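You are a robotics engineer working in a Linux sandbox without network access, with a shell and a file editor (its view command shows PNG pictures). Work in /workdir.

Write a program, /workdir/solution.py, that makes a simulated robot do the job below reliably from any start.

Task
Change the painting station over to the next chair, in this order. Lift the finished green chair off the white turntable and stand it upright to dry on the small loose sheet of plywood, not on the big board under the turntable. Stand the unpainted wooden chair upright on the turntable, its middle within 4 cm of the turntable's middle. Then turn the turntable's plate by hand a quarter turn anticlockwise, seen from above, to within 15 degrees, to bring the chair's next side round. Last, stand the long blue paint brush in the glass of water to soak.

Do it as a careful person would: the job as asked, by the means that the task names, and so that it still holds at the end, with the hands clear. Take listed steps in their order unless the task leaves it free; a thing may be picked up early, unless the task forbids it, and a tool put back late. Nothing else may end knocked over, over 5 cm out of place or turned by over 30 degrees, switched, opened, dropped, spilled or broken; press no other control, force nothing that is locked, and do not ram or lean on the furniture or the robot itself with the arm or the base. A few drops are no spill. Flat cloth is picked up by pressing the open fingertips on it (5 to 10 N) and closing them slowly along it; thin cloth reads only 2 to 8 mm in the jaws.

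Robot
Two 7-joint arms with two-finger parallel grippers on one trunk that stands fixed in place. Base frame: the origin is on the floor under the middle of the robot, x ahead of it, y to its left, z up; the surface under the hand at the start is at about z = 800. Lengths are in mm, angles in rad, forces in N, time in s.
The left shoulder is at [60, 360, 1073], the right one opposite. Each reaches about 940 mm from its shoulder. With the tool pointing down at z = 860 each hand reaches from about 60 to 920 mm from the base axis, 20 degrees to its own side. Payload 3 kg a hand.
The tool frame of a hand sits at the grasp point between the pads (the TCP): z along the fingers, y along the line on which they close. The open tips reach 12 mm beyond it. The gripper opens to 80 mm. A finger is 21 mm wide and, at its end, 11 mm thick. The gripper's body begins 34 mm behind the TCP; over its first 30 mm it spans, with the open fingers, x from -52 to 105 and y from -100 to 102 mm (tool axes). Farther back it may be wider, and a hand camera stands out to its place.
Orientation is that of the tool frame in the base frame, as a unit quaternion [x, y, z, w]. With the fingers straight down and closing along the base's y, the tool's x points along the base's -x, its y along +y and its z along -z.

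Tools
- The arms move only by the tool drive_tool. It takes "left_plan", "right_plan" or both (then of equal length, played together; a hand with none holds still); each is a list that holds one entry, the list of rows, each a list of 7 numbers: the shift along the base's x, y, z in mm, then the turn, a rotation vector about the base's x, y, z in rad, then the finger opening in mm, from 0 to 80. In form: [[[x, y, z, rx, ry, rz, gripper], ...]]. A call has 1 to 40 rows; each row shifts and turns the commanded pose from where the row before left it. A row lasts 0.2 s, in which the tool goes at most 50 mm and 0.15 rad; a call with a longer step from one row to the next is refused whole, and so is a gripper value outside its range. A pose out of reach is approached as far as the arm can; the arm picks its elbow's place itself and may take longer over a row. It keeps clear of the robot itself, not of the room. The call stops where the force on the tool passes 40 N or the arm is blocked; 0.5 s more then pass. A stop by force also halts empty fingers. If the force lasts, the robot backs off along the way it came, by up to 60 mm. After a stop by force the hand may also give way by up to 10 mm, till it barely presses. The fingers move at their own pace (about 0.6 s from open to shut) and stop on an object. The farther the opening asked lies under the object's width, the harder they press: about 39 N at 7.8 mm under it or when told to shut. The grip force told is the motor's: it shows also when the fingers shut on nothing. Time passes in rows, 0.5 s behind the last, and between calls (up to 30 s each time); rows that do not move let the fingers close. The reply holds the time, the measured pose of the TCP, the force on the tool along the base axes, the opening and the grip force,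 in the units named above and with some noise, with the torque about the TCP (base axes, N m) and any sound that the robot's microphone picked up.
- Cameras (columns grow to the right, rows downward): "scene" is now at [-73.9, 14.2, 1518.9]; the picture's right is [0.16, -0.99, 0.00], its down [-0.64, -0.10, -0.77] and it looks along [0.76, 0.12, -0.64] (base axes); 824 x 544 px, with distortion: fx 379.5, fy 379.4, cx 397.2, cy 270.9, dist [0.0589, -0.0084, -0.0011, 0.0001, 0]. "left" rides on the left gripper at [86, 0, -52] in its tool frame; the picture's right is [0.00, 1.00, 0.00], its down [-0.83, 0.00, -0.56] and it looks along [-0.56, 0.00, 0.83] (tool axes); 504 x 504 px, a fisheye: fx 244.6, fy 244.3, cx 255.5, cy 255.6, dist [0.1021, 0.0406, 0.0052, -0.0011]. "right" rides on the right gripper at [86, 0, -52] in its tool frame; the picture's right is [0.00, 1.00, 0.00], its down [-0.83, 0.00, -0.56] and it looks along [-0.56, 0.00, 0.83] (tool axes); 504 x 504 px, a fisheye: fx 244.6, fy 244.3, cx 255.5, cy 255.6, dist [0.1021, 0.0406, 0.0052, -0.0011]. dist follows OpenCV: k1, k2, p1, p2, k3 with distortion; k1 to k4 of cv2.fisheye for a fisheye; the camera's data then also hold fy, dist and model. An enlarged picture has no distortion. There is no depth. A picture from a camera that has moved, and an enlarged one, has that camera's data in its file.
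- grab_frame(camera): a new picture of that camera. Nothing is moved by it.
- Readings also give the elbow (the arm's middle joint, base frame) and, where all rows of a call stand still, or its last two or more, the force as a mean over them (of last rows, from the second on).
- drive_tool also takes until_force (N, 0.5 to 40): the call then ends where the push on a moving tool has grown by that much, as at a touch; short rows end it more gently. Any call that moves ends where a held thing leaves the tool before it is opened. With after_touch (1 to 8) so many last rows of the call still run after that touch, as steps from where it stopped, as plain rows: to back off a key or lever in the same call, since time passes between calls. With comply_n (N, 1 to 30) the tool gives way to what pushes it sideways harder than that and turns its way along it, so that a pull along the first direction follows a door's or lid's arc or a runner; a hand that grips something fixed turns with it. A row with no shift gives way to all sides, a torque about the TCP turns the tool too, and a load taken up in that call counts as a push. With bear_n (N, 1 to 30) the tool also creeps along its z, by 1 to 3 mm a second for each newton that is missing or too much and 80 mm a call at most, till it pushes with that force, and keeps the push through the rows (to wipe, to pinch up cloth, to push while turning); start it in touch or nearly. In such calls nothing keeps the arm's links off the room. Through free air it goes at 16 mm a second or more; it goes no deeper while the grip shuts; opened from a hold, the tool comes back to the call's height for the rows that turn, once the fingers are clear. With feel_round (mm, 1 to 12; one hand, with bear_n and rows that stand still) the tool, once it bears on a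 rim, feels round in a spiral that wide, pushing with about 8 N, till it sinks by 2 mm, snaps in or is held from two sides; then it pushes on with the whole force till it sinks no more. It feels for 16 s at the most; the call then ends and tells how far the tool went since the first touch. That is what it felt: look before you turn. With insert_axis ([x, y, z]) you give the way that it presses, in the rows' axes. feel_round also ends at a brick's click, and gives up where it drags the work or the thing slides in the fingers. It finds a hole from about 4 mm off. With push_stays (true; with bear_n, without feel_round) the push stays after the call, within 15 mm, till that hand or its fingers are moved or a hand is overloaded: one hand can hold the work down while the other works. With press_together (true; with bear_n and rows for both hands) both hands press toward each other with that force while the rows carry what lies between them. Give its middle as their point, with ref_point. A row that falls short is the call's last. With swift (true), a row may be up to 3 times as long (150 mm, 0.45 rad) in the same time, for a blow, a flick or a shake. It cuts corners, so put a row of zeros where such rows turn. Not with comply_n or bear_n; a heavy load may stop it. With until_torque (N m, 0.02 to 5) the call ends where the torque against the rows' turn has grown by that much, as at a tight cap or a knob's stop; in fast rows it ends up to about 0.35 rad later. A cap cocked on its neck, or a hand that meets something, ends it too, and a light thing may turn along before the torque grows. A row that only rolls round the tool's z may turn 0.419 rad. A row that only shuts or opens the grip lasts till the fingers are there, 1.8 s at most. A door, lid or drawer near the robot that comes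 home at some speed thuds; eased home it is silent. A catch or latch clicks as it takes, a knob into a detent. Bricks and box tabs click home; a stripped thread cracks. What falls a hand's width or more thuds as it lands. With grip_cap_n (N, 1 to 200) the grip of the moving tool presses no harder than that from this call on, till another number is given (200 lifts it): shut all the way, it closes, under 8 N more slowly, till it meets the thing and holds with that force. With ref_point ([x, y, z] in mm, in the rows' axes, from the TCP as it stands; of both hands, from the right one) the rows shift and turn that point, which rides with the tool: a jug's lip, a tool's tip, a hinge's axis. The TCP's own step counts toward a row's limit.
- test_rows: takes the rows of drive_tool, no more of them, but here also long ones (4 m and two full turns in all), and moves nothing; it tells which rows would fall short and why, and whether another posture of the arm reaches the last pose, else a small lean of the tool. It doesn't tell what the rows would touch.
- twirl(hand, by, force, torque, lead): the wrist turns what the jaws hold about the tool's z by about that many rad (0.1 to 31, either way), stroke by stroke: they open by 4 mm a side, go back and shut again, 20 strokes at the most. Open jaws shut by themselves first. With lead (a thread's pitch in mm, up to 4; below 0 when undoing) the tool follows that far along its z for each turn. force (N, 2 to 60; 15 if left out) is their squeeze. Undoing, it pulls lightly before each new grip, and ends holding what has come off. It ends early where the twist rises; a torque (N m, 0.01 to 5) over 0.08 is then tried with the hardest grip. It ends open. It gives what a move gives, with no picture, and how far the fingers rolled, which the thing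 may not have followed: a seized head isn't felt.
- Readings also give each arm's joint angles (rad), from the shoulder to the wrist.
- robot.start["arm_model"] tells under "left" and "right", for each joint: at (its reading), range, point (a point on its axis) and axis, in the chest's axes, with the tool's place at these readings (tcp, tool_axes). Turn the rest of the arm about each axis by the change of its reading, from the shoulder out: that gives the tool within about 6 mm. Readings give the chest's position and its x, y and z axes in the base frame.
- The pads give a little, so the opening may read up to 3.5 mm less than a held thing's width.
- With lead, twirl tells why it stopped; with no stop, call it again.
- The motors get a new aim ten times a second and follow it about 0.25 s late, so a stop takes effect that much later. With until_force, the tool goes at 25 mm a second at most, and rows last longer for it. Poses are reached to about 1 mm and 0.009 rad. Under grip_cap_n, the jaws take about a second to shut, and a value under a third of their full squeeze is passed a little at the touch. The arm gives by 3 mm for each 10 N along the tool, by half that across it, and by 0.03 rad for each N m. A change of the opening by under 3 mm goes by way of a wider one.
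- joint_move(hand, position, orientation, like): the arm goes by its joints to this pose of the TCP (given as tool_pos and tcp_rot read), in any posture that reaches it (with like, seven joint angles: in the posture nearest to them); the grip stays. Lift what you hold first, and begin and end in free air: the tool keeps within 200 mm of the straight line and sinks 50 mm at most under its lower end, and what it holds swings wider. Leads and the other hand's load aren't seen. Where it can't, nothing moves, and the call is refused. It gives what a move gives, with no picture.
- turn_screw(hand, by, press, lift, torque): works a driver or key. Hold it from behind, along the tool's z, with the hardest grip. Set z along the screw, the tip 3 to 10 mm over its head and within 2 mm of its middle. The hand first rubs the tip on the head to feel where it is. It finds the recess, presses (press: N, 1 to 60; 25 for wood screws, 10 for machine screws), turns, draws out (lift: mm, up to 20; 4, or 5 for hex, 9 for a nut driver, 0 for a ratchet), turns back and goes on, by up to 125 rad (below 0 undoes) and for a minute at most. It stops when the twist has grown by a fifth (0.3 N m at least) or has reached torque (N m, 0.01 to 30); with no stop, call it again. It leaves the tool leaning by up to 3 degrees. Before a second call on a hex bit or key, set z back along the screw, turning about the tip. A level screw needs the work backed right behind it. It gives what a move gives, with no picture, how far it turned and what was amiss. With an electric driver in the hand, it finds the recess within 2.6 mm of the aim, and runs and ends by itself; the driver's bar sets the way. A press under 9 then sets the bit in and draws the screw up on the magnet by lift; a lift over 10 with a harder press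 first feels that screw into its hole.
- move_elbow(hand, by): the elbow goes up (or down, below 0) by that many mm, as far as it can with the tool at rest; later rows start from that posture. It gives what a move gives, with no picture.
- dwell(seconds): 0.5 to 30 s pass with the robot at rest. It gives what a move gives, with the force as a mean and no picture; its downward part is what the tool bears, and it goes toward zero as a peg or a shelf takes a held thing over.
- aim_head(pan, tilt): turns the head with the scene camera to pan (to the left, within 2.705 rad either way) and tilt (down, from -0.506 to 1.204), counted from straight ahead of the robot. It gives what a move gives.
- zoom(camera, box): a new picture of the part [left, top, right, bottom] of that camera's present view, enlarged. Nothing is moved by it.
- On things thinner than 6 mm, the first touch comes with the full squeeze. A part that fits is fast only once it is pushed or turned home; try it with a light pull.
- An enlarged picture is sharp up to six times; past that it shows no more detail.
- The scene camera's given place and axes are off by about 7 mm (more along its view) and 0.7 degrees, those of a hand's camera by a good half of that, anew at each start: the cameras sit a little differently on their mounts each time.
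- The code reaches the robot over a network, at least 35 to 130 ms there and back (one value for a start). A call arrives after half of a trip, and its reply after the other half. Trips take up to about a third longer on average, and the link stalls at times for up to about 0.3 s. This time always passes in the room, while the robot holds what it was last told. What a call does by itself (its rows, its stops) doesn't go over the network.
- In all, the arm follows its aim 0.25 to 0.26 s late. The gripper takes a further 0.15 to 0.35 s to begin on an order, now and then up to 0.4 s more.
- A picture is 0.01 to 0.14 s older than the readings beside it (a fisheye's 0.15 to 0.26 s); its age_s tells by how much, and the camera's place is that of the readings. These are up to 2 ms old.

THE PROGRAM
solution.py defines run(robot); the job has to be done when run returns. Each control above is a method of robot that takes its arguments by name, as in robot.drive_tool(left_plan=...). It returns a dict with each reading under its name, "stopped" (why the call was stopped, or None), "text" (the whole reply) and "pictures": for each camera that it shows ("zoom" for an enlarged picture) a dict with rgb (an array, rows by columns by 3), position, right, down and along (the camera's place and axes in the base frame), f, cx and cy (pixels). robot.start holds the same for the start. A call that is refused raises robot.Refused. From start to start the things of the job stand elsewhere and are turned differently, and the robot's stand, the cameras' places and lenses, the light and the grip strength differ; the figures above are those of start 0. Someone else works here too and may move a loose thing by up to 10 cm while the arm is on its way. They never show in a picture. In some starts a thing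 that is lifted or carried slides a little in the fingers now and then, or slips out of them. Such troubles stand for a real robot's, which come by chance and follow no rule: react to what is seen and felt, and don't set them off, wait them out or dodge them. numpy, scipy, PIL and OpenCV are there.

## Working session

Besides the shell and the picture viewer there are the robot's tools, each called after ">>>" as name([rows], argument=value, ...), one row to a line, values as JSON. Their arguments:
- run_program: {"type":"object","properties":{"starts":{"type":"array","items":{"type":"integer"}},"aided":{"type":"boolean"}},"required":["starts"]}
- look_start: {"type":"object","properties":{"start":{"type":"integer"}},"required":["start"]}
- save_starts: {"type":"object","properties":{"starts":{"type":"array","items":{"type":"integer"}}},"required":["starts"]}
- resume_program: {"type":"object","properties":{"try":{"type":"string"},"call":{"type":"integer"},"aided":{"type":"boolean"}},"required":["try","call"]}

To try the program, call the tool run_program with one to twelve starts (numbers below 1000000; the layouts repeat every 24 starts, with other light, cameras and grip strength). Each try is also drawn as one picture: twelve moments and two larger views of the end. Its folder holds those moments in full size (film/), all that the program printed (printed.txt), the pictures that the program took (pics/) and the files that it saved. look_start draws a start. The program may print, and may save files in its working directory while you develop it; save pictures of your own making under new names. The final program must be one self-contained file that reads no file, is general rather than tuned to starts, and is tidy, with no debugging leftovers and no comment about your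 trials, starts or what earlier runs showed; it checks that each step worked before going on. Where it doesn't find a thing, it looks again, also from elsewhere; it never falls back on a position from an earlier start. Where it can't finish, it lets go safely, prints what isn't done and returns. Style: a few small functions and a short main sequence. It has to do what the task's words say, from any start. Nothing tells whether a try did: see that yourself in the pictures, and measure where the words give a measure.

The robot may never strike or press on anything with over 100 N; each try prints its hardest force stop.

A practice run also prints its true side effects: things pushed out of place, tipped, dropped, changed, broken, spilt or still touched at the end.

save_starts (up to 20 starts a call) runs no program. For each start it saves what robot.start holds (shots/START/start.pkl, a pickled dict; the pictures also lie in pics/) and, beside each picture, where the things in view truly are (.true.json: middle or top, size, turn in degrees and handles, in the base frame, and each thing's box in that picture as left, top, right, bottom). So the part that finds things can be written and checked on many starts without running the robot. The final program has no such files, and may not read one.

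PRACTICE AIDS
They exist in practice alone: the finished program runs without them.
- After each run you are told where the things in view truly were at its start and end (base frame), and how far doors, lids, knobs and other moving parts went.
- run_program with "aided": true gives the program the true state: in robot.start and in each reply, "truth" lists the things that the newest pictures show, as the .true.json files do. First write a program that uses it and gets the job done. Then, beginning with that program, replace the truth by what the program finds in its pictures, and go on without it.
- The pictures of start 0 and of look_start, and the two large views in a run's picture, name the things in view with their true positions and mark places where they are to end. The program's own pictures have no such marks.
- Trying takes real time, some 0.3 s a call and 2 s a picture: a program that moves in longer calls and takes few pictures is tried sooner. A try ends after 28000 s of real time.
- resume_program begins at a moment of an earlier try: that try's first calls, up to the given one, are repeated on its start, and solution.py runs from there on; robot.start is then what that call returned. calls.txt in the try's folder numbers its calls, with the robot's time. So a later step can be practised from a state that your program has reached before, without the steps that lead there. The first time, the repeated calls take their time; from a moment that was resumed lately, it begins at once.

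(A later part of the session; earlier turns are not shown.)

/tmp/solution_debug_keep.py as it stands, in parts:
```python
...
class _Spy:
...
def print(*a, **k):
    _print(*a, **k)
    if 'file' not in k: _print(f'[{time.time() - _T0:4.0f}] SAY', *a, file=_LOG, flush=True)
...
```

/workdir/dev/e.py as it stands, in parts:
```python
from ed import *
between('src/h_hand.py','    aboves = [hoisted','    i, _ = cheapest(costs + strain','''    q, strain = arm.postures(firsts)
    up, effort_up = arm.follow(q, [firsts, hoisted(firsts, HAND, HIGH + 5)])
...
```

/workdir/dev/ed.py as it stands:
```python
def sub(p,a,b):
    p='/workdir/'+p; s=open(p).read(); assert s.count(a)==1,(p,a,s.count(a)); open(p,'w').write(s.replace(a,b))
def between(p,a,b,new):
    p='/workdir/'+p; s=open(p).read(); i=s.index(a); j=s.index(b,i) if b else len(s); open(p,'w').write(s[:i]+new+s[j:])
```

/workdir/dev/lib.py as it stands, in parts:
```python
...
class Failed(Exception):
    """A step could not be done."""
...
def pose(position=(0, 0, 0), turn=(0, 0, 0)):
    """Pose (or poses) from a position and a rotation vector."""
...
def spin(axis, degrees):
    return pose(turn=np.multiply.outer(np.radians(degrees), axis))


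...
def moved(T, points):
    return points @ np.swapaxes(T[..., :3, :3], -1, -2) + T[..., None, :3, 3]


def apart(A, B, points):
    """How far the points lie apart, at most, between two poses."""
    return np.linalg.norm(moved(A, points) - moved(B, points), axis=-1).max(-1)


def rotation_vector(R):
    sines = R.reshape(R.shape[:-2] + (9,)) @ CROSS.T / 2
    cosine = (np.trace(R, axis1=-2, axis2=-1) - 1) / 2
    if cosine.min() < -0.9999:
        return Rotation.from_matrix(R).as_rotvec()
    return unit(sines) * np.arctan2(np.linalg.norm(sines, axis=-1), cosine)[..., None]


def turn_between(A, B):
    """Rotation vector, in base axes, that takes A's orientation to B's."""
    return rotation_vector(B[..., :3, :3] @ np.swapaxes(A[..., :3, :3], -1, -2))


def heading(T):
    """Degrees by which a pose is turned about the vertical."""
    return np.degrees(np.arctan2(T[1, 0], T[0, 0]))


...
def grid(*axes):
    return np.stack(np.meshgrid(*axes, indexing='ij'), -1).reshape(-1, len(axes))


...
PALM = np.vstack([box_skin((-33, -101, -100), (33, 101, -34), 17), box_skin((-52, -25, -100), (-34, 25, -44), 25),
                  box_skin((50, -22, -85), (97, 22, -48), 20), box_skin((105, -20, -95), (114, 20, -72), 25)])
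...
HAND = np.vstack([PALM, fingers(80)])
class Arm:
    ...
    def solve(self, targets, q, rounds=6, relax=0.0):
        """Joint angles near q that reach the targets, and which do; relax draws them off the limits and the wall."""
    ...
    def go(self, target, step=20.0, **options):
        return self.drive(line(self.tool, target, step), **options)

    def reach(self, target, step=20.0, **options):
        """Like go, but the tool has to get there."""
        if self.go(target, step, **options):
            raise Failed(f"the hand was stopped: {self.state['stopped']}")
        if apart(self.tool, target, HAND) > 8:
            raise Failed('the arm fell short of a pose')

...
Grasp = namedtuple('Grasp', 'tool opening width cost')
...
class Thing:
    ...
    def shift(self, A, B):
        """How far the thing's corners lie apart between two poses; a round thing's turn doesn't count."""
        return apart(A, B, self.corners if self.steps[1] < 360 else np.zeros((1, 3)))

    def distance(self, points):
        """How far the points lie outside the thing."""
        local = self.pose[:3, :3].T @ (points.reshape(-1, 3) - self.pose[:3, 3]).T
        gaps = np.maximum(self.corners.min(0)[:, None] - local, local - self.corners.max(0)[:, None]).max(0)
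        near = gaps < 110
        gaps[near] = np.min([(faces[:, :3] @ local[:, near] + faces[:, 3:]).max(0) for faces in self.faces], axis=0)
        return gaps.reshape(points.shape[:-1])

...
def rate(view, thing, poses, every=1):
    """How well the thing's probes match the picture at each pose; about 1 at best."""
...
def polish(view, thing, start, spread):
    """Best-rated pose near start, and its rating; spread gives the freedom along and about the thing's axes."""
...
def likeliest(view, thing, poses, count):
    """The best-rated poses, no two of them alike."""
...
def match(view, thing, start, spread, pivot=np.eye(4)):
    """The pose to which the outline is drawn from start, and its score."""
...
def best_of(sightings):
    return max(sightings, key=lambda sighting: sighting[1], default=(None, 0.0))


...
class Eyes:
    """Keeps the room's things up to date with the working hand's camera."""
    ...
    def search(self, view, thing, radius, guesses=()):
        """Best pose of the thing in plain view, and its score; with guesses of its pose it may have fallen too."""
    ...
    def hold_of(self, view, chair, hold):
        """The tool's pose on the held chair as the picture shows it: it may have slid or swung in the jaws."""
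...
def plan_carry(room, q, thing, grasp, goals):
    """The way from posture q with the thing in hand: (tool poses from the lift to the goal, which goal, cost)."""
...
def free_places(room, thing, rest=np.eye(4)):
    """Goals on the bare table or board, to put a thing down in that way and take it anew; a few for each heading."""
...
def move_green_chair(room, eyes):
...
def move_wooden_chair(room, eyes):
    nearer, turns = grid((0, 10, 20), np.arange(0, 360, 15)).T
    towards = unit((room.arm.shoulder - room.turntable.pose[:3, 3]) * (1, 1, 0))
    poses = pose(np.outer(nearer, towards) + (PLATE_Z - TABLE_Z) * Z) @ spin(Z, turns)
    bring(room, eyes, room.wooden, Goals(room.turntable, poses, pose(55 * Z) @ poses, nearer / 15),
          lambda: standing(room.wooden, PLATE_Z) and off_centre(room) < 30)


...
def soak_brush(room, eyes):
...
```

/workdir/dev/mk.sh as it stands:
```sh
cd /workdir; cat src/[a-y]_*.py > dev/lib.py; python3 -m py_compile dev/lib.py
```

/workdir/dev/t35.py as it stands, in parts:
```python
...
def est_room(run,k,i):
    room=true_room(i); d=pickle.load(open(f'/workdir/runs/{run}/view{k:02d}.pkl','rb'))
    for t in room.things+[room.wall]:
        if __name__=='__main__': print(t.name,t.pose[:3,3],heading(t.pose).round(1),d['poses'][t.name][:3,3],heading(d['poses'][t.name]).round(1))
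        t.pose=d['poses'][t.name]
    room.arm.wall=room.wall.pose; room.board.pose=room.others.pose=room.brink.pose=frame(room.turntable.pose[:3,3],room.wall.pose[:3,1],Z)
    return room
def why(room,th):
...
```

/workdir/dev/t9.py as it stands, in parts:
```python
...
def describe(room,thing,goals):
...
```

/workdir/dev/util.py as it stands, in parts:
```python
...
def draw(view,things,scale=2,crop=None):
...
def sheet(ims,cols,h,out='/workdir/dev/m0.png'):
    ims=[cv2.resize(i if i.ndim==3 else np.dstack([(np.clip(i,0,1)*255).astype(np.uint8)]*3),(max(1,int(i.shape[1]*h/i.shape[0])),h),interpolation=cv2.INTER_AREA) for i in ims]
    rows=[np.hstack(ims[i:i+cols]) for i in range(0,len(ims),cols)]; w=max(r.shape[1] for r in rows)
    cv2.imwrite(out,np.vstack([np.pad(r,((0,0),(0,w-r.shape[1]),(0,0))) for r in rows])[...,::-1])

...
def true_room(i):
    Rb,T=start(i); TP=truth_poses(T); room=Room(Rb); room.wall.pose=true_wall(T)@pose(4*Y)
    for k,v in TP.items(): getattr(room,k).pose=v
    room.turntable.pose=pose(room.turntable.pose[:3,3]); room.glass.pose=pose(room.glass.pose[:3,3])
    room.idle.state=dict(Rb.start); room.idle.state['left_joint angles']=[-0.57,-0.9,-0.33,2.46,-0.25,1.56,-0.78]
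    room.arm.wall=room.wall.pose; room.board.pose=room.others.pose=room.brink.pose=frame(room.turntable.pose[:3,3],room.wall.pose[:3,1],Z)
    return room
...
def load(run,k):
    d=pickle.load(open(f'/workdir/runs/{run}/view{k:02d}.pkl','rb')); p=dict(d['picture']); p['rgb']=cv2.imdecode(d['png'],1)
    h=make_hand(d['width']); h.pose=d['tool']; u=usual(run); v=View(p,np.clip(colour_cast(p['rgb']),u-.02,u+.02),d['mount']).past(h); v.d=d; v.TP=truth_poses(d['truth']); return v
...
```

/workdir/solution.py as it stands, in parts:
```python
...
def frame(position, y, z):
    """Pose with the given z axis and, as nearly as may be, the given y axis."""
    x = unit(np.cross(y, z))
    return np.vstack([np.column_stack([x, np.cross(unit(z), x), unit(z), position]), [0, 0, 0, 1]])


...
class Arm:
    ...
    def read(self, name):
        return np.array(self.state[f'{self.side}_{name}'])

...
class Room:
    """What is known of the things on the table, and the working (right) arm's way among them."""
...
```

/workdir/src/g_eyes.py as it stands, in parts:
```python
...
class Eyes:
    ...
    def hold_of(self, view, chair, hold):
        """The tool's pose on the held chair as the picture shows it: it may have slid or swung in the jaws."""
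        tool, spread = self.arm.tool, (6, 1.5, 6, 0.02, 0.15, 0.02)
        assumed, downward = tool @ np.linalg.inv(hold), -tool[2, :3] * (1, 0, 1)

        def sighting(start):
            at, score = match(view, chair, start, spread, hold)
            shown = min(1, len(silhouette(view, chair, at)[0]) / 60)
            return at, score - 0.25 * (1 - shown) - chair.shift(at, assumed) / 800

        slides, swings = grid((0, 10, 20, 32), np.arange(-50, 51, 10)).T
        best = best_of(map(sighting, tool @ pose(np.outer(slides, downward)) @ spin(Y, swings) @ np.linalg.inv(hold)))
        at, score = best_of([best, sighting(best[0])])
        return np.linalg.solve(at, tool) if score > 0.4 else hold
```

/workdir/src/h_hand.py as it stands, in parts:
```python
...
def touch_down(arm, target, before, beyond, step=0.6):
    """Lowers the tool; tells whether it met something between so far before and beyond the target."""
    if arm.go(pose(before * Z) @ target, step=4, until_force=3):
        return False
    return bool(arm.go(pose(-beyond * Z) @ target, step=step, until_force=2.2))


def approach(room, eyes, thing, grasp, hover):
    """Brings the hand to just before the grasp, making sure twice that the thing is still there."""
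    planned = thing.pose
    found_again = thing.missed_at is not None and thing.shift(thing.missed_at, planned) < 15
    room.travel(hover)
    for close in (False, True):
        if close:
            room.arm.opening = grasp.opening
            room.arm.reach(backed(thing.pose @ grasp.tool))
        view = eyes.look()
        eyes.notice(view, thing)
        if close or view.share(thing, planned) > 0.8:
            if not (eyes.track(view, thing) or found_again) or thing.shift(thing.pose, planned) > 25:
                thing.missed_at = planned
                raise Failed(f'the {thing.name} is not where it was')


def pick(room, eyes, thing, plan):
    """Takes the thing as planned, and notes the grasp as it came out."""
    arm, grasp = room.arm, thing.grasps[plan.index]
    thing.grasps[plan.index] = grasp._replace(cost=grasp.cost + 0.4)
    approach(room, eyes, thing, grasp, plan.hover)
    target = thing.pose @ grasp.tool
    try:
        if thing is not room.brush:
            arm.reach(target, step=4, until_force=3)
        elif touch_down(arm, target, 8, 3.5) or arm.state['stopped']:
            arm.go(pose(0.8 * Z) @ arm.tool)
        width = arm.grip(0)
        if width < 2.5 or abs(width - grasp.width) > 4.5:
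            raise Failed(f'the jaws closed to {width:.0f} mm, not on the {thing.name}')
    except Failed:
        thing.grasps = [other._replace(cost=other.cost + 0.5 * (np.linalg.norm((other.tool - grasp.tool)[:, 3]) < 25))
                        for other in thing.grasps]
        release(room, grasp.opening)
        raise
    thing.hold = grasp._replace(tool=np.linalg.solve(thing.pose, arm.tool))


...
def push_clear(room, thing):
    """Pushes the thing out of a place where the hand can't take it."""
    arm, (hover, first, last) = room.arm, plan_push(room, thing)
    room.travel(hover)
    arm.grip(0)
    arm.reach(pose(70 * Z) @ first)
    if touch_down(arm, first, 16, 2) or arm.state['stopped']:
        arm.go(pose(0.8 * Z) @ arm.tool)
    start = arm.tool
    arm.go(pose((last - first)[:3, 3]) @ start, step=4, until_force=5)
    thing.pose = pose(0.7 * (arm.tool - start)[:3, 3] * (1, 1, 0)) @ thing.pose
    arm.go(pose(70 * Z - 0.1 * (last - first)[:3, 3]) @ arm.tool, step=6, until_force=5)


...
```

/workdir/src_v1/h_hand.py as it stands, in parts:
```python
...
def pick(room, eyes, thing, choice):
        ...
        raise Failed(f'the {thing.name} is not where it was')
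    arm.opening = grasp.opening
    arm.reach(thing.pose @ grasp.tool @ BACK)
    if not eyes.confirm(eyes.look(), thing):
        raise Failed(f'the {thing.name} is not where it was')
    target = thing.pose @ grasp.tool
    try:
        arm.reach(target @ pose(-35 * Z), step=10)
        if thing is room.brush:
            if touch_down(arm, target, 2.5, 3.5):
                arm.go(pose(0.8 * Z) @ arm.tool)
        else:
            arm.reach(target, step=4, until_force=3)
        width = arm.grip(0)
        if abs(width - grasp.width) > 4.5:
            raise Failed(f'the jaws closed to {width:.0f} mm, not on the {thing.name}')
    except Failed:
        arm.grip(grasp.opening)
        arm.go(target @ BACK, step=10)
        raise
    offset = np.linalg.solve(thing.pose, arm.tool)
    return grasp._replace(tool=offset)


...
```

View /workdir/dev/m0.png

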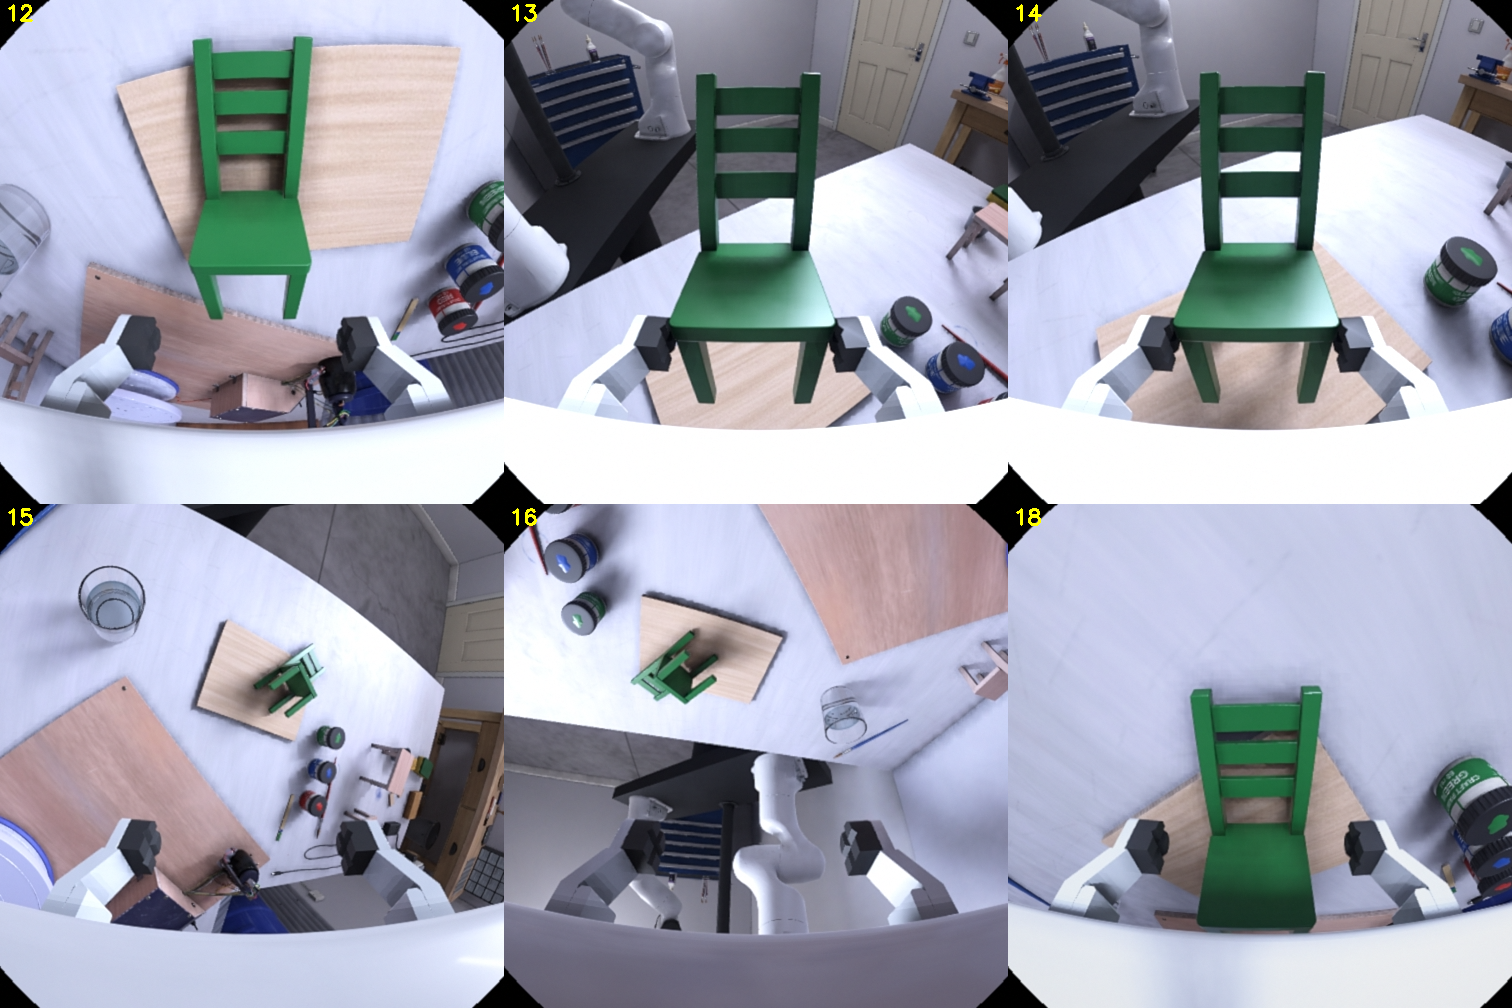

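```bash
cd /workdir/dev; cat hb.py; cat > t55.py <<'EOF'
from t35 import *
run='015_start130'; room=est_room(run,13,130%24); th=room.green
v13=load(run,13); v14=load(run,14)
hold=np.linalg.solve(v13.d['poses']['green chair'],pose((526.6,-499.1,875.2))@pose(turn=turn_between(np.eye(4),load(run,12).d['tool'])))
print(hold)
class A: pass
for v in (v13,v14):
    e=A(); e.arm=A(); e.arm.tool=v.d['tool']; t0=time.time()
    h=Eyes.hold_of(e,v,th,hold); d=np.linalg.solve(hold,h); print(time.time()-t0,np.linalg.inv(d)[:3,3],np.degrees(rotation_vector(d[:3,:3])), 'down', -v.d['tool'][2,:3])
    if v is v14: good=h
for v in (v13,v14):
    at=v.d['tool']@np.linalg.inv(good); r=match(v,th,at,(6,1.5,6,.02,.15,.02),good); print(r[1],th.shift(r[0],at),rate(v,th,at[None]))
    slides=grid(np.arange(-32,33,8),[0],np.arange(-32,33,8)); 
    P=(v.d['tool']@pose(slides)[:,None]@spin(Y,np.arange(-50,51,5))@np.linalg.inv(hold)).reshape(-1,4,4)
    t0=time.time(); L=likeliest(v,th,P,6); print(time.time()-t0,[round(float(th.shift(p,at))) for p in L],[round(match(v,th,p,(6,1.5,6,.02,.15,.02),hold)[1],2) for p in L])
sheet([draw(v,[(th,v.d['tool']@np.linalg.inv(h))],1) for v,h in ((v13,hold),(v13,good),(v14,good))],3,504)
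EOF
OMP_NUM_THREADS=1 python t55.py
```

```text
# benchmark of hold_of on logged pictures
from util import *
import re,lib
def cases(pats):
    for f in sorted(sum([glob.glob(f'/workdir/runs/{p}*/log.txt') for p in pats],[])):
        run=f.split('/')[3]; k=None
        for l in open(f):
            m=re.search(r'VIEW (\d+)',l)
            if m: k=int(m[1])
            m=re.search(r'hold (\w+) chair shift ([\d.]+) \[(.*?)\] yaw (\S+) tilt (\S+)(.*)assumed \[(.*?)\] yaw (\S+) tilt (\S+)',l)
            if m and float(m[9])<3 and os.path.exists(f'/workdir/runs/{run}/view{k:02d}.pkl'):
                at=pose(np.array(m[7].split(),float)-85*Z)@spin(Z,float(m[8])); yield run,k,m[1],at,float(m[2]),float(m[5])
def ask(v,name,at):
    class E: pass
    E.arm=E(); E.arm.tool=v.d['tool']; hold=np.linalg.inv(at)@v.d['tool']
    return v.d['tool']@np.linalg.inv(Eyes.hold_of(E,v,THINGS[name],hold))
if __name__=='__main__':
  for n,(run,k,name,at,old,oldtilt) in enumerate(cases(sys.argv[2:])):
    if n%2!=int(sys.argv[1]): continue
    v=load(run,k); new=ask(v,name,at); c=moved(new,85*Z[None])[0]; tilt=np.degrees(np.arccos(min(1,new[2,2]))); t=v.d['truth'].get(NAMES[name]); s=THINGS[name].shift(new,at)
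    err=np.linalg.norm(c-t['centre']) if t else 0; 
    if s>9 or old>9 or err>6 or (t and abs(tilt-t['tilt'])>4): print(run,k,name,f'old {old:.0f} {oldtilt:.0f} new {s:.0f} tilt {tilt:.0f} d',(c-moved(at,85*Z[None])[0]).round(),'TRUE' if t else '',(t['centre']-moved(at,85*Z[None])[0]).round() if t else '',t['tilt'] if t else '','toolz',v.d['tool'][2,2].round(1),'w',v.d['width'],flush=True)
  print('of',n+1)
[[ 0.01 -1.   -0.   -1.43]
 [-0.26 -0.   -0.96 31.7 ]
 [ 0.96  0.01 -0.26 63.04]
 [ 0.    0.    0.    1.  ]]
5.160732984542847 [0. 0. 0.] [0. 0. 0.] down [-0.96 -0.    0.27]
4.323967933654785 [ 6.01  1.94 10.43] [ 0.64 23.83 -0.55] down [-0.97  0.01  0.25]
0.83849555 5.108191135002017 [1.41]
0.14009857177734375 [12, 38, 43, 22, 20, 42] [np.float32(0.43), np.float32(0.79), np.float32(0.29), np.float32(0.34), np.float32(0.43), np.float32(0.35)]
0.82607156 4.192459269968716 [1.43]
0.13738799095153809 [18, 11, 43, 42, 43, 29] [np.float32(0.72), np.float32(0.34), np.float32(0.75), np.float32(0.33), np.float32(0.29), np.float32(0.44)]
```

View /workdir/dev/m0.png

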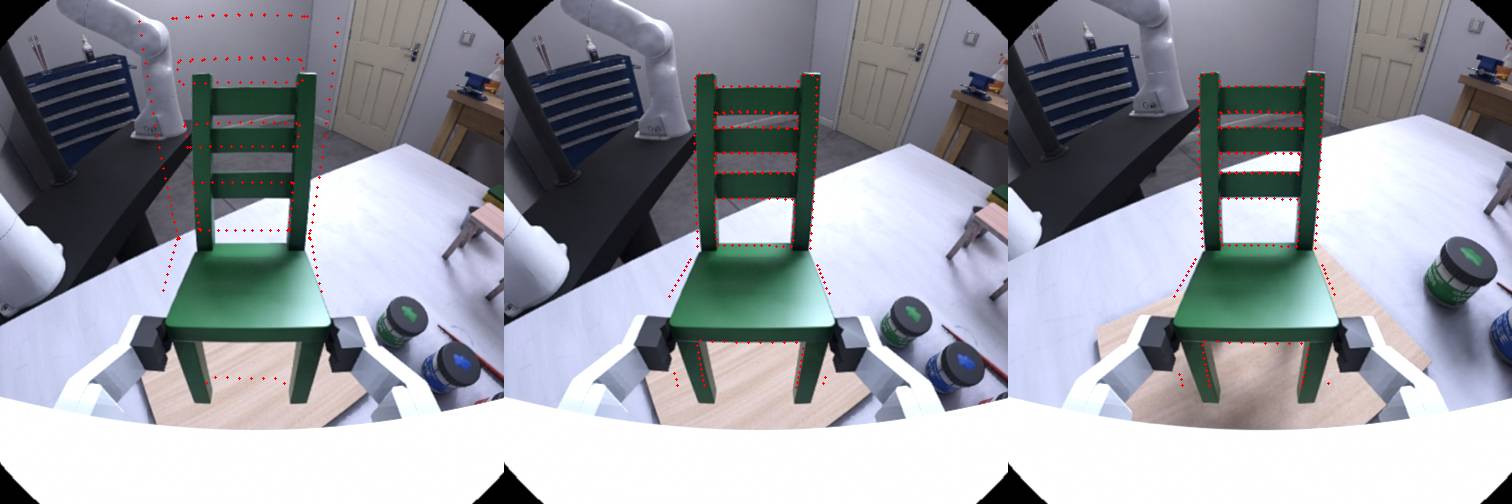

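```bash
cd /workdir/dev; (OMP_NUM_THREADS=1 python hb.py 0 009 010 011 012 013 015 > /tmp/hb0_old.txt &  OMP_NUM_THREADS=1 python hb.py 1 009 010 011 012 013 015 > /tmp/hb1_old.txt; wait) ; cat > e1.py <<'EOF'
from ed import *
sub('src/g_eyes.py', """        best = best_of(map(sighting, tool @ pose(np.outer(slides, downward)) @ spin(Y, swings) @ np.linalg.inv(hold)))
        at, score = best_of([best, sighting(best[0])])
""", """        sagged = tool @ pose(np.outer(slides, downward)) @ spin(Y, swings) @ np.linalg.inv(hold)
        anyhow = tool @ pose(grid(range(-32, 33, 4), [0], range(-32, 33, 4)))[:, None] @ spin(Y, range(-51, 52, 3))
        best = best_of(map(sighting, [*sagged, *likeliest(view, chair, anyhow.reshape(-1, 4, 4) @ np.linalg.inv(hold), 8)]))
        for _ in range(3):
            best = best_of([best, sighting(best[0])])
        at, score = best
""")
EOF
python e1.py; cd ..; sh dev/mk.sh; cd dev; OMP_NUM_THREADS=1 python t55.py; cat /tmp/hb0_old.txt /tmp/hb1_old.txt | wc -l
```

```text
[[ 0.01 -1.   -0.   -1.43]
 [-0.26 -0.   -0.96 31.7 ]
 [ 0.96  0.01 -0.26 63.04]
 [ 0.    0.    0.    1.  ]]
8.65619421005249 [-23.85   0.88  11.1 ] [ 1.18 18.34 -0.94] down [-0.96 -0.    0.27]
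6.198631763458252 [-2.1   2.68 17.79] [ 0.19 17.86 -0.49] down [-0.97  0.01  0.25]
0.8705955 0.9009654048172928 [1.43]
0.14148879051208496 [14, 21, 60, 38, 17, 44] [np.float32(0.43), np.float32(0.79), np.float32(0.29), np.float32(0.34), np.float32(0.43), np.float32(0.35)]
0.85853046 0.0536898090552776 [1.45]
0.13568592071533203 [10, 27, 26, 44, 60, 20] [np.float32(0.72), np.float32(0.34), np.float32(0.75), np.float32(0.33), np.float32(0.29), np.float32(0.44)]
34
```

View /workdir/dev/m0.png

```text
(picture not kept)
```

```bash
cd /workdir/dev; cat > e1.py <<'EOF'
from ed import *
between('src/g_eyes.py', "        slides, swings = grid((0, 10, 20, 32)", "        return np.linalg.solve(at, tool)", """        slides, swings = grid((0, 10, 20, 32), np.arange(-50, 51, 10)).T
        sagged = tool @ pose(np.outer(slides, downward)) @ spin(Y, swings) @ np.linalg.inv(hold)
        shifts = pose(grid(range(-32, 33, 4), [0], range(-32, 33, 4)))[:, None] @ spin(Y, range(-51, 52, 3))
        likely = likeliest(view, chair, tool @ shifts.reshape(-1, 4, 4) @ np.linalg.inv(hold), 6)
        best = best_of(map(sighting, [*sagged, *[polish(view, chair, at, np.repeat([3, 0.04], 3))[0] for at in likely]]))
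        for _ in range(2):
            best = best_of([best, sighting(best[0])])
        at, score = best
""")
EOF
python e1.py; cd ..; sh dev/mk.sh; cd dev; OMP_NUM_THREADS=1 python t55.py | tail -6; (OMP_NUM_THREADS=1 timeout 560 python hb.py 0 009 010 011 012 013 015 > /tmp/hb0_new.txt &  OMP_NUM_THREADS=1 timeout 560 python hb.py 1 009 010 011 012 013 015 > /tmp/hb1_new.txt; wait); cat /tmp/hb0_old.txt /tmp/hb1_old.txt | sort > /tmp/o; cat /tmp/hb0_new.txt /tmp/hb1_new.txt | sort > /tmp/n; diff /tmp/o /tmp/n | cut -c1-170
```

```text
6.307092666625977 [ 1.3   5.1  15.04] [-1.49 20.66 -0.51] down [-0.96 -0.    0.27]
6.204174757003784 [-2.08  2.81 17.78] [-0.04 17.86 -0.6 ] down [-0.97  0.01  0.25]
0.87289494 0.8305206416505465 [1.43]
0.17088842391967773 [14, 22, 60, 38, 17, 45] [np.float32(0.43), np.float32(0.79), np.float32(0.29), np.float32(0.34), np.float32(0.43), np.float32(0.35)]
0.86349463 0.07545954319040148 [1.45]
0.15931272506713867 [10, 27, 26, 45, 60, 20] [np.float32(0.72), np.float32(0.34), np.float32(0.75), np.float32(0.33), np.float32(0.29), np.float32(0.44)]
3c3
< 009_start5 6 green old 35 11 new 32 tilt 9 d [-10.   5. -15.] TRUE [ -8.   6. -13.] 9 toolz -0.8 w 66.7
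---
> 009_start5 6 green old 35 11 new 32 tilt 9 d [-10.   4. -14.] TRUE [ -8.   6. -13.] 9 toolz -0.8 w 66.7
9c9
< 011_start24 13 wooden old 10 4 new 16 tilt 2 d [  2.   1. -13.] TRUE [ 2. -0. -6.] 4 toolz -0.4 w 67.0
---
> 011_start24 13 wooden old 10 4 new 9 tilt 1 d [-3.  5. -6.] TRUE [ 2. -0. -6.] 4 toolz -0.4 w 67.0
11c11
< 011_start29 11 wooden old 16 5 new 16 tilt 5 d [-1.  6. -5.] TRUE [-3.  5. -6.] 6 toolz -0.4 w 66.7
---
> 011_start29 11 wooden old 16 5 new 16 tilt 5 d [-1.  6. -6.] TRUE [-3.  5. -6.] 6 toolz -0.4 w 66.7
14c14
< 011_start51 7 green old 13 2 new 16 tilt 1 d [ -1.   7. -13.] TRUE [ -3.   4. -11.] 3 toolz -0.9 w 9.1
---
> 011_start51 7 green old 13 2 new 15 tilt 1 d [ -1.   6. -12.] TRUE [ -3.   4. -11.] 3 toolz -0.9 w 9.1
18c18
< 012_start103 12 green old 1 0 new 19 tilt 1 d [  1.  -1. -18.]    toolz 0.2 w 66.7
---
> 012_start103 12 green old 1 0 new 26 tilt 7 d [  8.   1. -14.]    toolz 0.2 w 66.7
20,25c20,26
< 012_start103 8 green old 9 3 new 21 tilt 1 d [  1.  -0. -20.]    toolz 0.2 w 66.7
< 012_start103 9 green old 2 0 new 17 tilt 7 d [ 3.  0. -9.]    toolz 0.2 w 66.7
< 012_start113 14 wooden old 136 50 new 145 tilt 49 d [-27.  57. -29.]    toolz -1.0 w 7.8
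< 012_start113 15 wooden old 156 55 new 111 tilt 34 d [-15.  44. -38.]    toolz -0.4 w 7.8
< 012_start115 18 green old 10 2 new 9 tilt 3 d [0. 0. 4.]    toolz 0.2 w 66.3
< 012_start115 19 green old 2 0 new 11 tilt 0 d [  2.  -2. -10.]    toolz 0.2 w 66.3
---
> 012_start103 8 green old 9 3 new 19 tilt 3 d [  2.  -2. -16.]    toolz 0.2 w 66.7
> 012_start103 9 green old 2 0 new 17 tilt 7 d [ 2.  0. -9.]    toolz 0.2 w 66.7
> 012_start113 14 wooden old 136 50 new 143 tilt 45 d [-28.  60. -31.]    toolz -1.0 w 7.8
> 012_start113 15 wooden old 156 55 new 110 tilt 34 d [-16.  45. -36.]    toolz -0.4 w 7.8
> 012_start114 9 green old 4 1 new 9 tilt 2 d [-4.  3. -5.]    toolz -0.9 w 9.3
> 012_start115 18 green old 10 2 new 19 tilt 1 d [ -3.   2. -18.]    toolz 0.2 w 66.3
> 012_start115 19 green old 2 0 new 10 tilt 0 d [  2.  -2. -10.]    toolz 0.2 w 66.3
29a31
> 013_start123 11 green old 6 2 new 12 tilt 6 d [-2.  1. -1.]    toolz -0.3 w 69.2
31,32c33,36
< 013_start143 15 wooden old 31 10 new 31 tilt 10 d [  3.  -6. -16.]    toolz -0.4 w 66.7
< 015_start130 14 green old 59 22 new 57 tilt 21 d [ -0.  18. -13.]    toolz -0.3 w 68.9
---
> 013_start143 14 wooden old 4 0 new 17 tilt 5 d [ 1. -5. -6.]    toolz -0.4 w 66.3
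> 013_start143 15 wooden old 31 10 new 27 tilt 4 d [  5. -10. -20.]    toolz -0.4 w 66.7
> 015_start130 13 green old 0 0 new 61 tilt 21 d [  1.  21. -15.]    toolz -0.3 w 68.9
> 015_start130 14 green old 59 22 new 56 tilt 17 d [ -0.  22. -17.]    toolz -0.3 w 68.9
```

```bash
cd /workdir/dev; cat > t56.py <<'EOF'
from t35 import *
run='015_start130'; room=est_room(run,13,130%24); th=room.green; arm=room.arm
v13=load(run,13); v14=load(run,14)
hold=np.linalg.solve(v13.d['poses']['green chair'],pose((526.6,-499.1,875.2))@pose(turn=turn_between(np.eye(4),load(run,12).d['tool'])))
class A: pass
G={}
lib.bring=lambda room,eyes,thing,goals,arrived: G.update(g=goals)
move_green_chair(room,None); goals=G['g']
for v in (v13,v14):
    e=A(); e.arm=A(); e.arm.tool=v.d['tool']
    h=Eyes.hold_of(e,v,th,hold); g=Grasp(h,80,67,0); th.pose=v.d['tool']@np.linalg.inv(h)
    print('hold',h[:3,3],'tool z in chair',h[:3,2],'tool x',h[:3,0])
    ends=goals.base.pose@goals.poses@h; hands=moved(ends,PALM)
    print('palm height',hands[...,2].min(1).min(),'base gap',goals.base.distance(hands).min(1).max())
    for name,gl in [('goal',goals)]+[(k,free_places(room,th,r)) for k,r in enumerate([np.eye(4),*th.rests])]:
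        r=plan_carry(room,v.d['q'],th,g,gl); print(name,r[2])
EOF
OMP_NUM_THREADS=1 python t56.py
```

```text
hold [ 3.96 46.43 60.24] tool z in chair [-0.02 -1.    0.09] tool x [0.02 0.09 1.  ]
palm height 807.6048427121431 base gap 3.8914657983468697
goal inf
0 inf
1 inf
2 inf
3 1.84761250816144
4 inf
5 inf
hold [ 1.36 49.56 64.27] tool z in chair [ 0.   -1.    0.05] tool x [0.02 0.05 1.  ]
palm height 816.368822714503 base gap 9.913104780397454
goal inf
0 inf
1 inf
2 inf
3 2.278378720207603
4 inf
5 inf
```

```bash
cd /workdir/dev; cat > e1.py <<'EOF'
from ed import *
sub('src/h_hand.py', """        if thing is not room.brush:
            arm.reach(target, step=4, until_force=3)
        elif touch_down(arm, target, 8, 3.5) or arm.state['stopped']:
            arm.go(pose(0.8 * Z) @ arm.tool)
""", """        if thing is room.brush:
            touch_down(arm, target, 8, 3.5)
        else:
            arm.go(target, step=4, until_force=3)
        if apart(arm.tool, target, HAND) > 8:
            raise Failed(f'the hand did not get round the {thing.name}')
        ease_off(arm)
""")
sub('src/h_hand.py', """def approach(room, eyes, thing, grasp, hover):""", """def ease_off(arm):
    \"\"\"Lifts the fingertips just clear of what they have touched, if anything.\"\"\"
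    if arm.state['stopped']:
        arm.go(pose(0.8 * Z) @ arm.tool)


def approach(room, eyes, thing, grasp, hover):""")
sub('src/h_hand.py', """    if touch_down(arm, first, 16, 2) or arm.state['stopped']:
        arm.go(pose(0.8 * Z) @ arm.tool)
""", """    touch_down(arm, first, 16, 2)
    ease_off(arm)
""")
EOF
python e1.py; cd ..; sh dev/mk.sh; cd dev; cat t53.py; ls /tmp/moved_*
```

```text
# plans after a loose thing has been moved
from t9 import *
rng=np.random.default_rng(int(sys.argv[1])); T0=time.time(); res={}
while time.time()-T0<int(sys.argv[3]):
    i=rng.integers(24); room=true_room(i); G=[]
    lib.bring=lambda room,eyes,thing,goals,arrived: G.append(goals)
    move_green_chair(room,None); move_wooden_chair(room,None); soak_brush(room,None)
    name=rng.choice(sys.argv[2].split(',')); th=getattr(room,name); n={'green':0,'sheet':0,'wooden':1}.get(name,2)
    if n>0: room.green.pose=room.sheet.pose@G[0].poses[rng.integers(24)]
    if n>1: room.wooden.pose=room.turntable.pose@G[1].poses[rng.integers(24)]
    for _ in range(200):
        a=rng.random()*6.283; d=rng.uniform(45,100)*np.array([np.cos(a),np.sin(a),0]); at=pose(d)@th.pose@spin(Z,rng.uniform(-30,30)*(name!='glass'))
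        pts=moved(at,th.edges[:,0]); others=[o for o in room.obstacles(th)+[room.board,room.sheet] if o is not th]
        if name=='green':
            if np.linalg.norm((at-room.turntable.pose)[:2,3])<90: break
        elif min(o.distance(pts).min() for o in others)>8 and room.brink.distance(at[None,:3,3])[0]>40: break
    th.pose=at; near=min((o.distance(pts).min(),o.name) for o in others)
    state={k:getattr(room,k).pose for k in NAMES}
    s=describe(room,(room.green,room.wooden,room.brush)[n],G[n]); bad='NO' in s or s.count(',')>2; res.setdefault(str(name),[]).append(bad)
    if bad or 'PUSH' in s: print(i,name,at[:2,3].round(),round(heading(at)),f'{near[0]:.0f} {near[1]}',s,flush=True)
    if bad: pickle.dump((i,n,state),open(f'/tmp/moved_{sys.argv[1]}_{name}_{len(res[name])}.pkl','wb'))
print({k:(sum(v),len(v)) for k,v in res.items()})
/tmp/moved_1_glass_16.pkl
/tmp/moved_2_glass_19.pkl
/tmp/moved_2_wooden_29.pkl
```

```bash
cd /workdir/dev; cat > t57.py <<'EOF'
from t35 import *
for f in sorted(glob.glob('/tmp/moved_*')):
    i,n,state=pickle.load(open(f,'rb')); room=true_room(i); G=[]
    lib.bring=lambda room,eyes,thing,goals,arrived: G.append(goals)
    move_green_chair(room,None); move_wooden_chair(room,None); soak_brush(room,None)
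    for k,v in state.items(): getattr(room,k).pose=v
    th=(room.green,room.wooden,room.brush)[n]; W=np.linalg.inv(room.wall.pose)
    print(f,i,'thing in wall axes',(W@th.pose)[:3,3],heading(W@th.pose),'glass',(W@room.glass.pose)[:3,3],'gap',room.glass.distance(moved(th.pose,th.edges[:,0])).min())
    why(room,th); print(describe(room,th,G[n]))
EOF
OMP_NUM_THREADS=1 python t57.py; cd ../runs; grep -l "is not where it was" */printed.txt | tr '\n' ' '; python - <<'EOF'
import glob,re,numpy as np
for f in sorted(glob.glob('01[0-5]*/log.txt')):
    last={}
    for l in open(f):
        m=re.search(r'track (plywood sheet|glass) True \S+ \[(.*?)\]',l)
        if m:
            p=np.array(m[2].split(),float)
            if m[1] in last and np.linalg.norm(p-last[m[1]])>25: print(f,m[1],last[m[1]],p)
            last[m[1]]=p
EOF
```

```text
/tmp/moved_1_glass_16.pkl 2 thing in wall axes [-590.  130.    5.] -10.000000000009223 glass [-552.61  231.42    0.  ] gap 65.42834755027725
{'reach': 41, 'glass': 22, 'wall': 1} [(-20, 'glass', 6, 11), (-12, 'glass', 6, 12), (-12, 'glass', 6, 12), (-11, 'glass', 6, 9), (-11, 'glass', 6, 9), (-7, 'glass', 6, 11), (-7, 'glass', 6, 11), (-3, 'wall', 6, 12)]
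NONE 12s
/tmp/moved_2_glass_19.pkl 2 thing in wall axes [-590.  130.    5.] -10.000000000009223 glass [-531.97  239.63    0.  ] gap 77.35646037462467
{'reach': 41, 'glass': 23} [(-19, 'glass', 6, 11), (-19, 'glass', 6, 11), (-19, 'glass', 6, 12), (-17, 'glass', 6, 11), (-17, 'glass', 6, 11), (-12, 'glass', 6, 12), (-6, 'glass', 6, 12), (1, 'glass', 6, 12)]
NONE 9s
/tmp/moved_2_wooden_29.pkl 19 thing in wall axes [-263.19  148.85    0.  ] 78.48773742912712 glass [-484.  420.    0.] gap 188.2566096405938
{'wall': 29, 'carry ok': 41, 'reach': 69, 'woode': 6} [(19, 'woode', 67, 63), (19, 'woode', 67, 152), (19, 'woode', 67, 152), (20, 'woode', 67, 152), (20, 'woode', 67, 152), (20, 'woode', 67, 152), (20, 'woode', 67, 152), (23, 'woode', 67, 141)]
wo>tu w67 63 t30 cl19 c2.7 NOROUTE 8s
008_start4/printed.txt 009_start1/printed.txt 010_start24/printed.txt 010_start33/printed.txt 010_start37/printed.txt 010_start42/printed.txt 011_start30/printed.txt 013_start123/printed.txt 
```

```bash
cd /workdir; cat dev/dbg.sh dev/mk.sh dev/lg.sh; cat > dev/z_resume.py <<'EOF'

def _resume(robot, run, k):
    robot = _Spy(robot); room = Room(robot); eyes = Eyes(room)
    d = pickle.load(open(f'/workdir/runs/{run}/view{k:02d}.pkl', 'rb'))
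    for t in room.things + [room.wall]: t.pose = d['poses'][t.name]
    room.arm.wall = room.wall.pose; eyes.mount = d['mount']
    room.arm.opening = round(float(room.arm.read('width')))
    room.board.pose = room.others.pose = room.brink.pose = frame(room.turntable.pose[:3, 3], room.wall.pose[:3, 1], Z)
    return room, eyes
EOF
sh dev/dbg.sh; cat dev/z_resume.py >> solution.py; cat >> solution.py <<'EOF'
def run(robot):
    global plan_move
    room, eyes = _resume(robot, '015_start122', 16)
    real, n = plan_move, [0]
    def forced(*a):
        n[0] += 1
        return None if n[0] <= 2 else real(*a)
    plan_move = forced
    soak_brush(room, eyes)
EOF
```

```text
cd /workdir; sh dev/mk.sh && cat dev/lib.py dev/z_debug.py > solution.py && python3 -m py_compile solution.py && python3 -m pyflakes solution.py 2>/dev/null
cd /workdir; cat src/[a-y]_*.py > dev/lib.py; python3 -m py_compile dev/lib.py
# usage: lg.sh run [from-line to-line]  : all lines
sed -n "${2:-1},${3:-9999}p" /workdir/runs/$1/log.txt | sed -E 's/ +/ /g; s/\[ /[/g; s/stopped in row/row/; s/\(right hand\)//; s/the force on the tool changed by as much.*/FORCE/; s/np.int64//; s/array//' | cut -c1-${W:-200}
```

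>>> resume_program(try="runs/015_start122", call=92)

```text
start 122: the program ran to its end; ended at 488 s after 94 calls; force stops 2, the hardest at 40 N; side effects: none; picture: runs/024_start122/film.png
truly, at the start (base frame, mm): finished model chair middle [963.0, -377.0, 965.0], turned -54.0 degrees; plywood sheet middle [378.0, 128.0, 804.0], turned 115.0 degrees; small wooden chair middle [693.0, -425.0, 885.0], turned 73.0 degrees; turntable top [924.0, -391.0, 880.0], turned -180.0 degrees; turntable plate middle [924.0, -391.0, 872.0], turned to 0.0 degrees (shut 0.0, open 90.0); blue art brush middle [334.0, -444.0, 805.0], turned -10.0 degrees; rinsing glass middle [293.0, -330.0, 846.0], turned 142.0 degrees
truly, at the end (base frame, mm): finished model chair middle [372.0, 122.0, 894.0], turned -36.0 degrees; plywood sheet middle [378.0, 128.0, 804.0], turned 115.0 degrees; small wooden chair middle [920.0, -389.0, 965.0], turned -73.0 degrees; turntable top [924.0, -391.0, 880.0], turned -88.0 degrees; turntable plate middle [924.0, -391.0, 872.0], turned to 91.8 degrees (shut 0.0, open 90.0); blue art brush middle [257.0, -340.0, 901.0], turned 16.0 degrees; rinsing glass middle [293.0, -330.0, 846.0], turned 142.0 degrees
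truly, parts that move: turntable plate turns from 0 (shut) to 90 (open) degrees: 0 at the start, 0 to 91.8 on the way, 91.8 at the end; teach arm fore link turns from 0 (shut) to 100 (open) degrees: 0 at the start, 0 to 0 on the way, 0 at the end; teach arm upper link turns from 0 (shut) to 60 (open) degrees: -0 at the start, -0 to -0 on the way, -0 at the end; teach arm hand turns from 0 (shut) to 110 (open) degrees: 0 at the start, 0 to 0 on the way, 0 at the end; teach arm swivel turns from 0 (shut) to -45 (open) degrees: -0 at the start, -0 to -0 on the way, -0 at the end; turntable knob turns from -135 (shut) to 135 (open) degrees: -0 at the start, -0 to -0 on the way, -0 at the end
```

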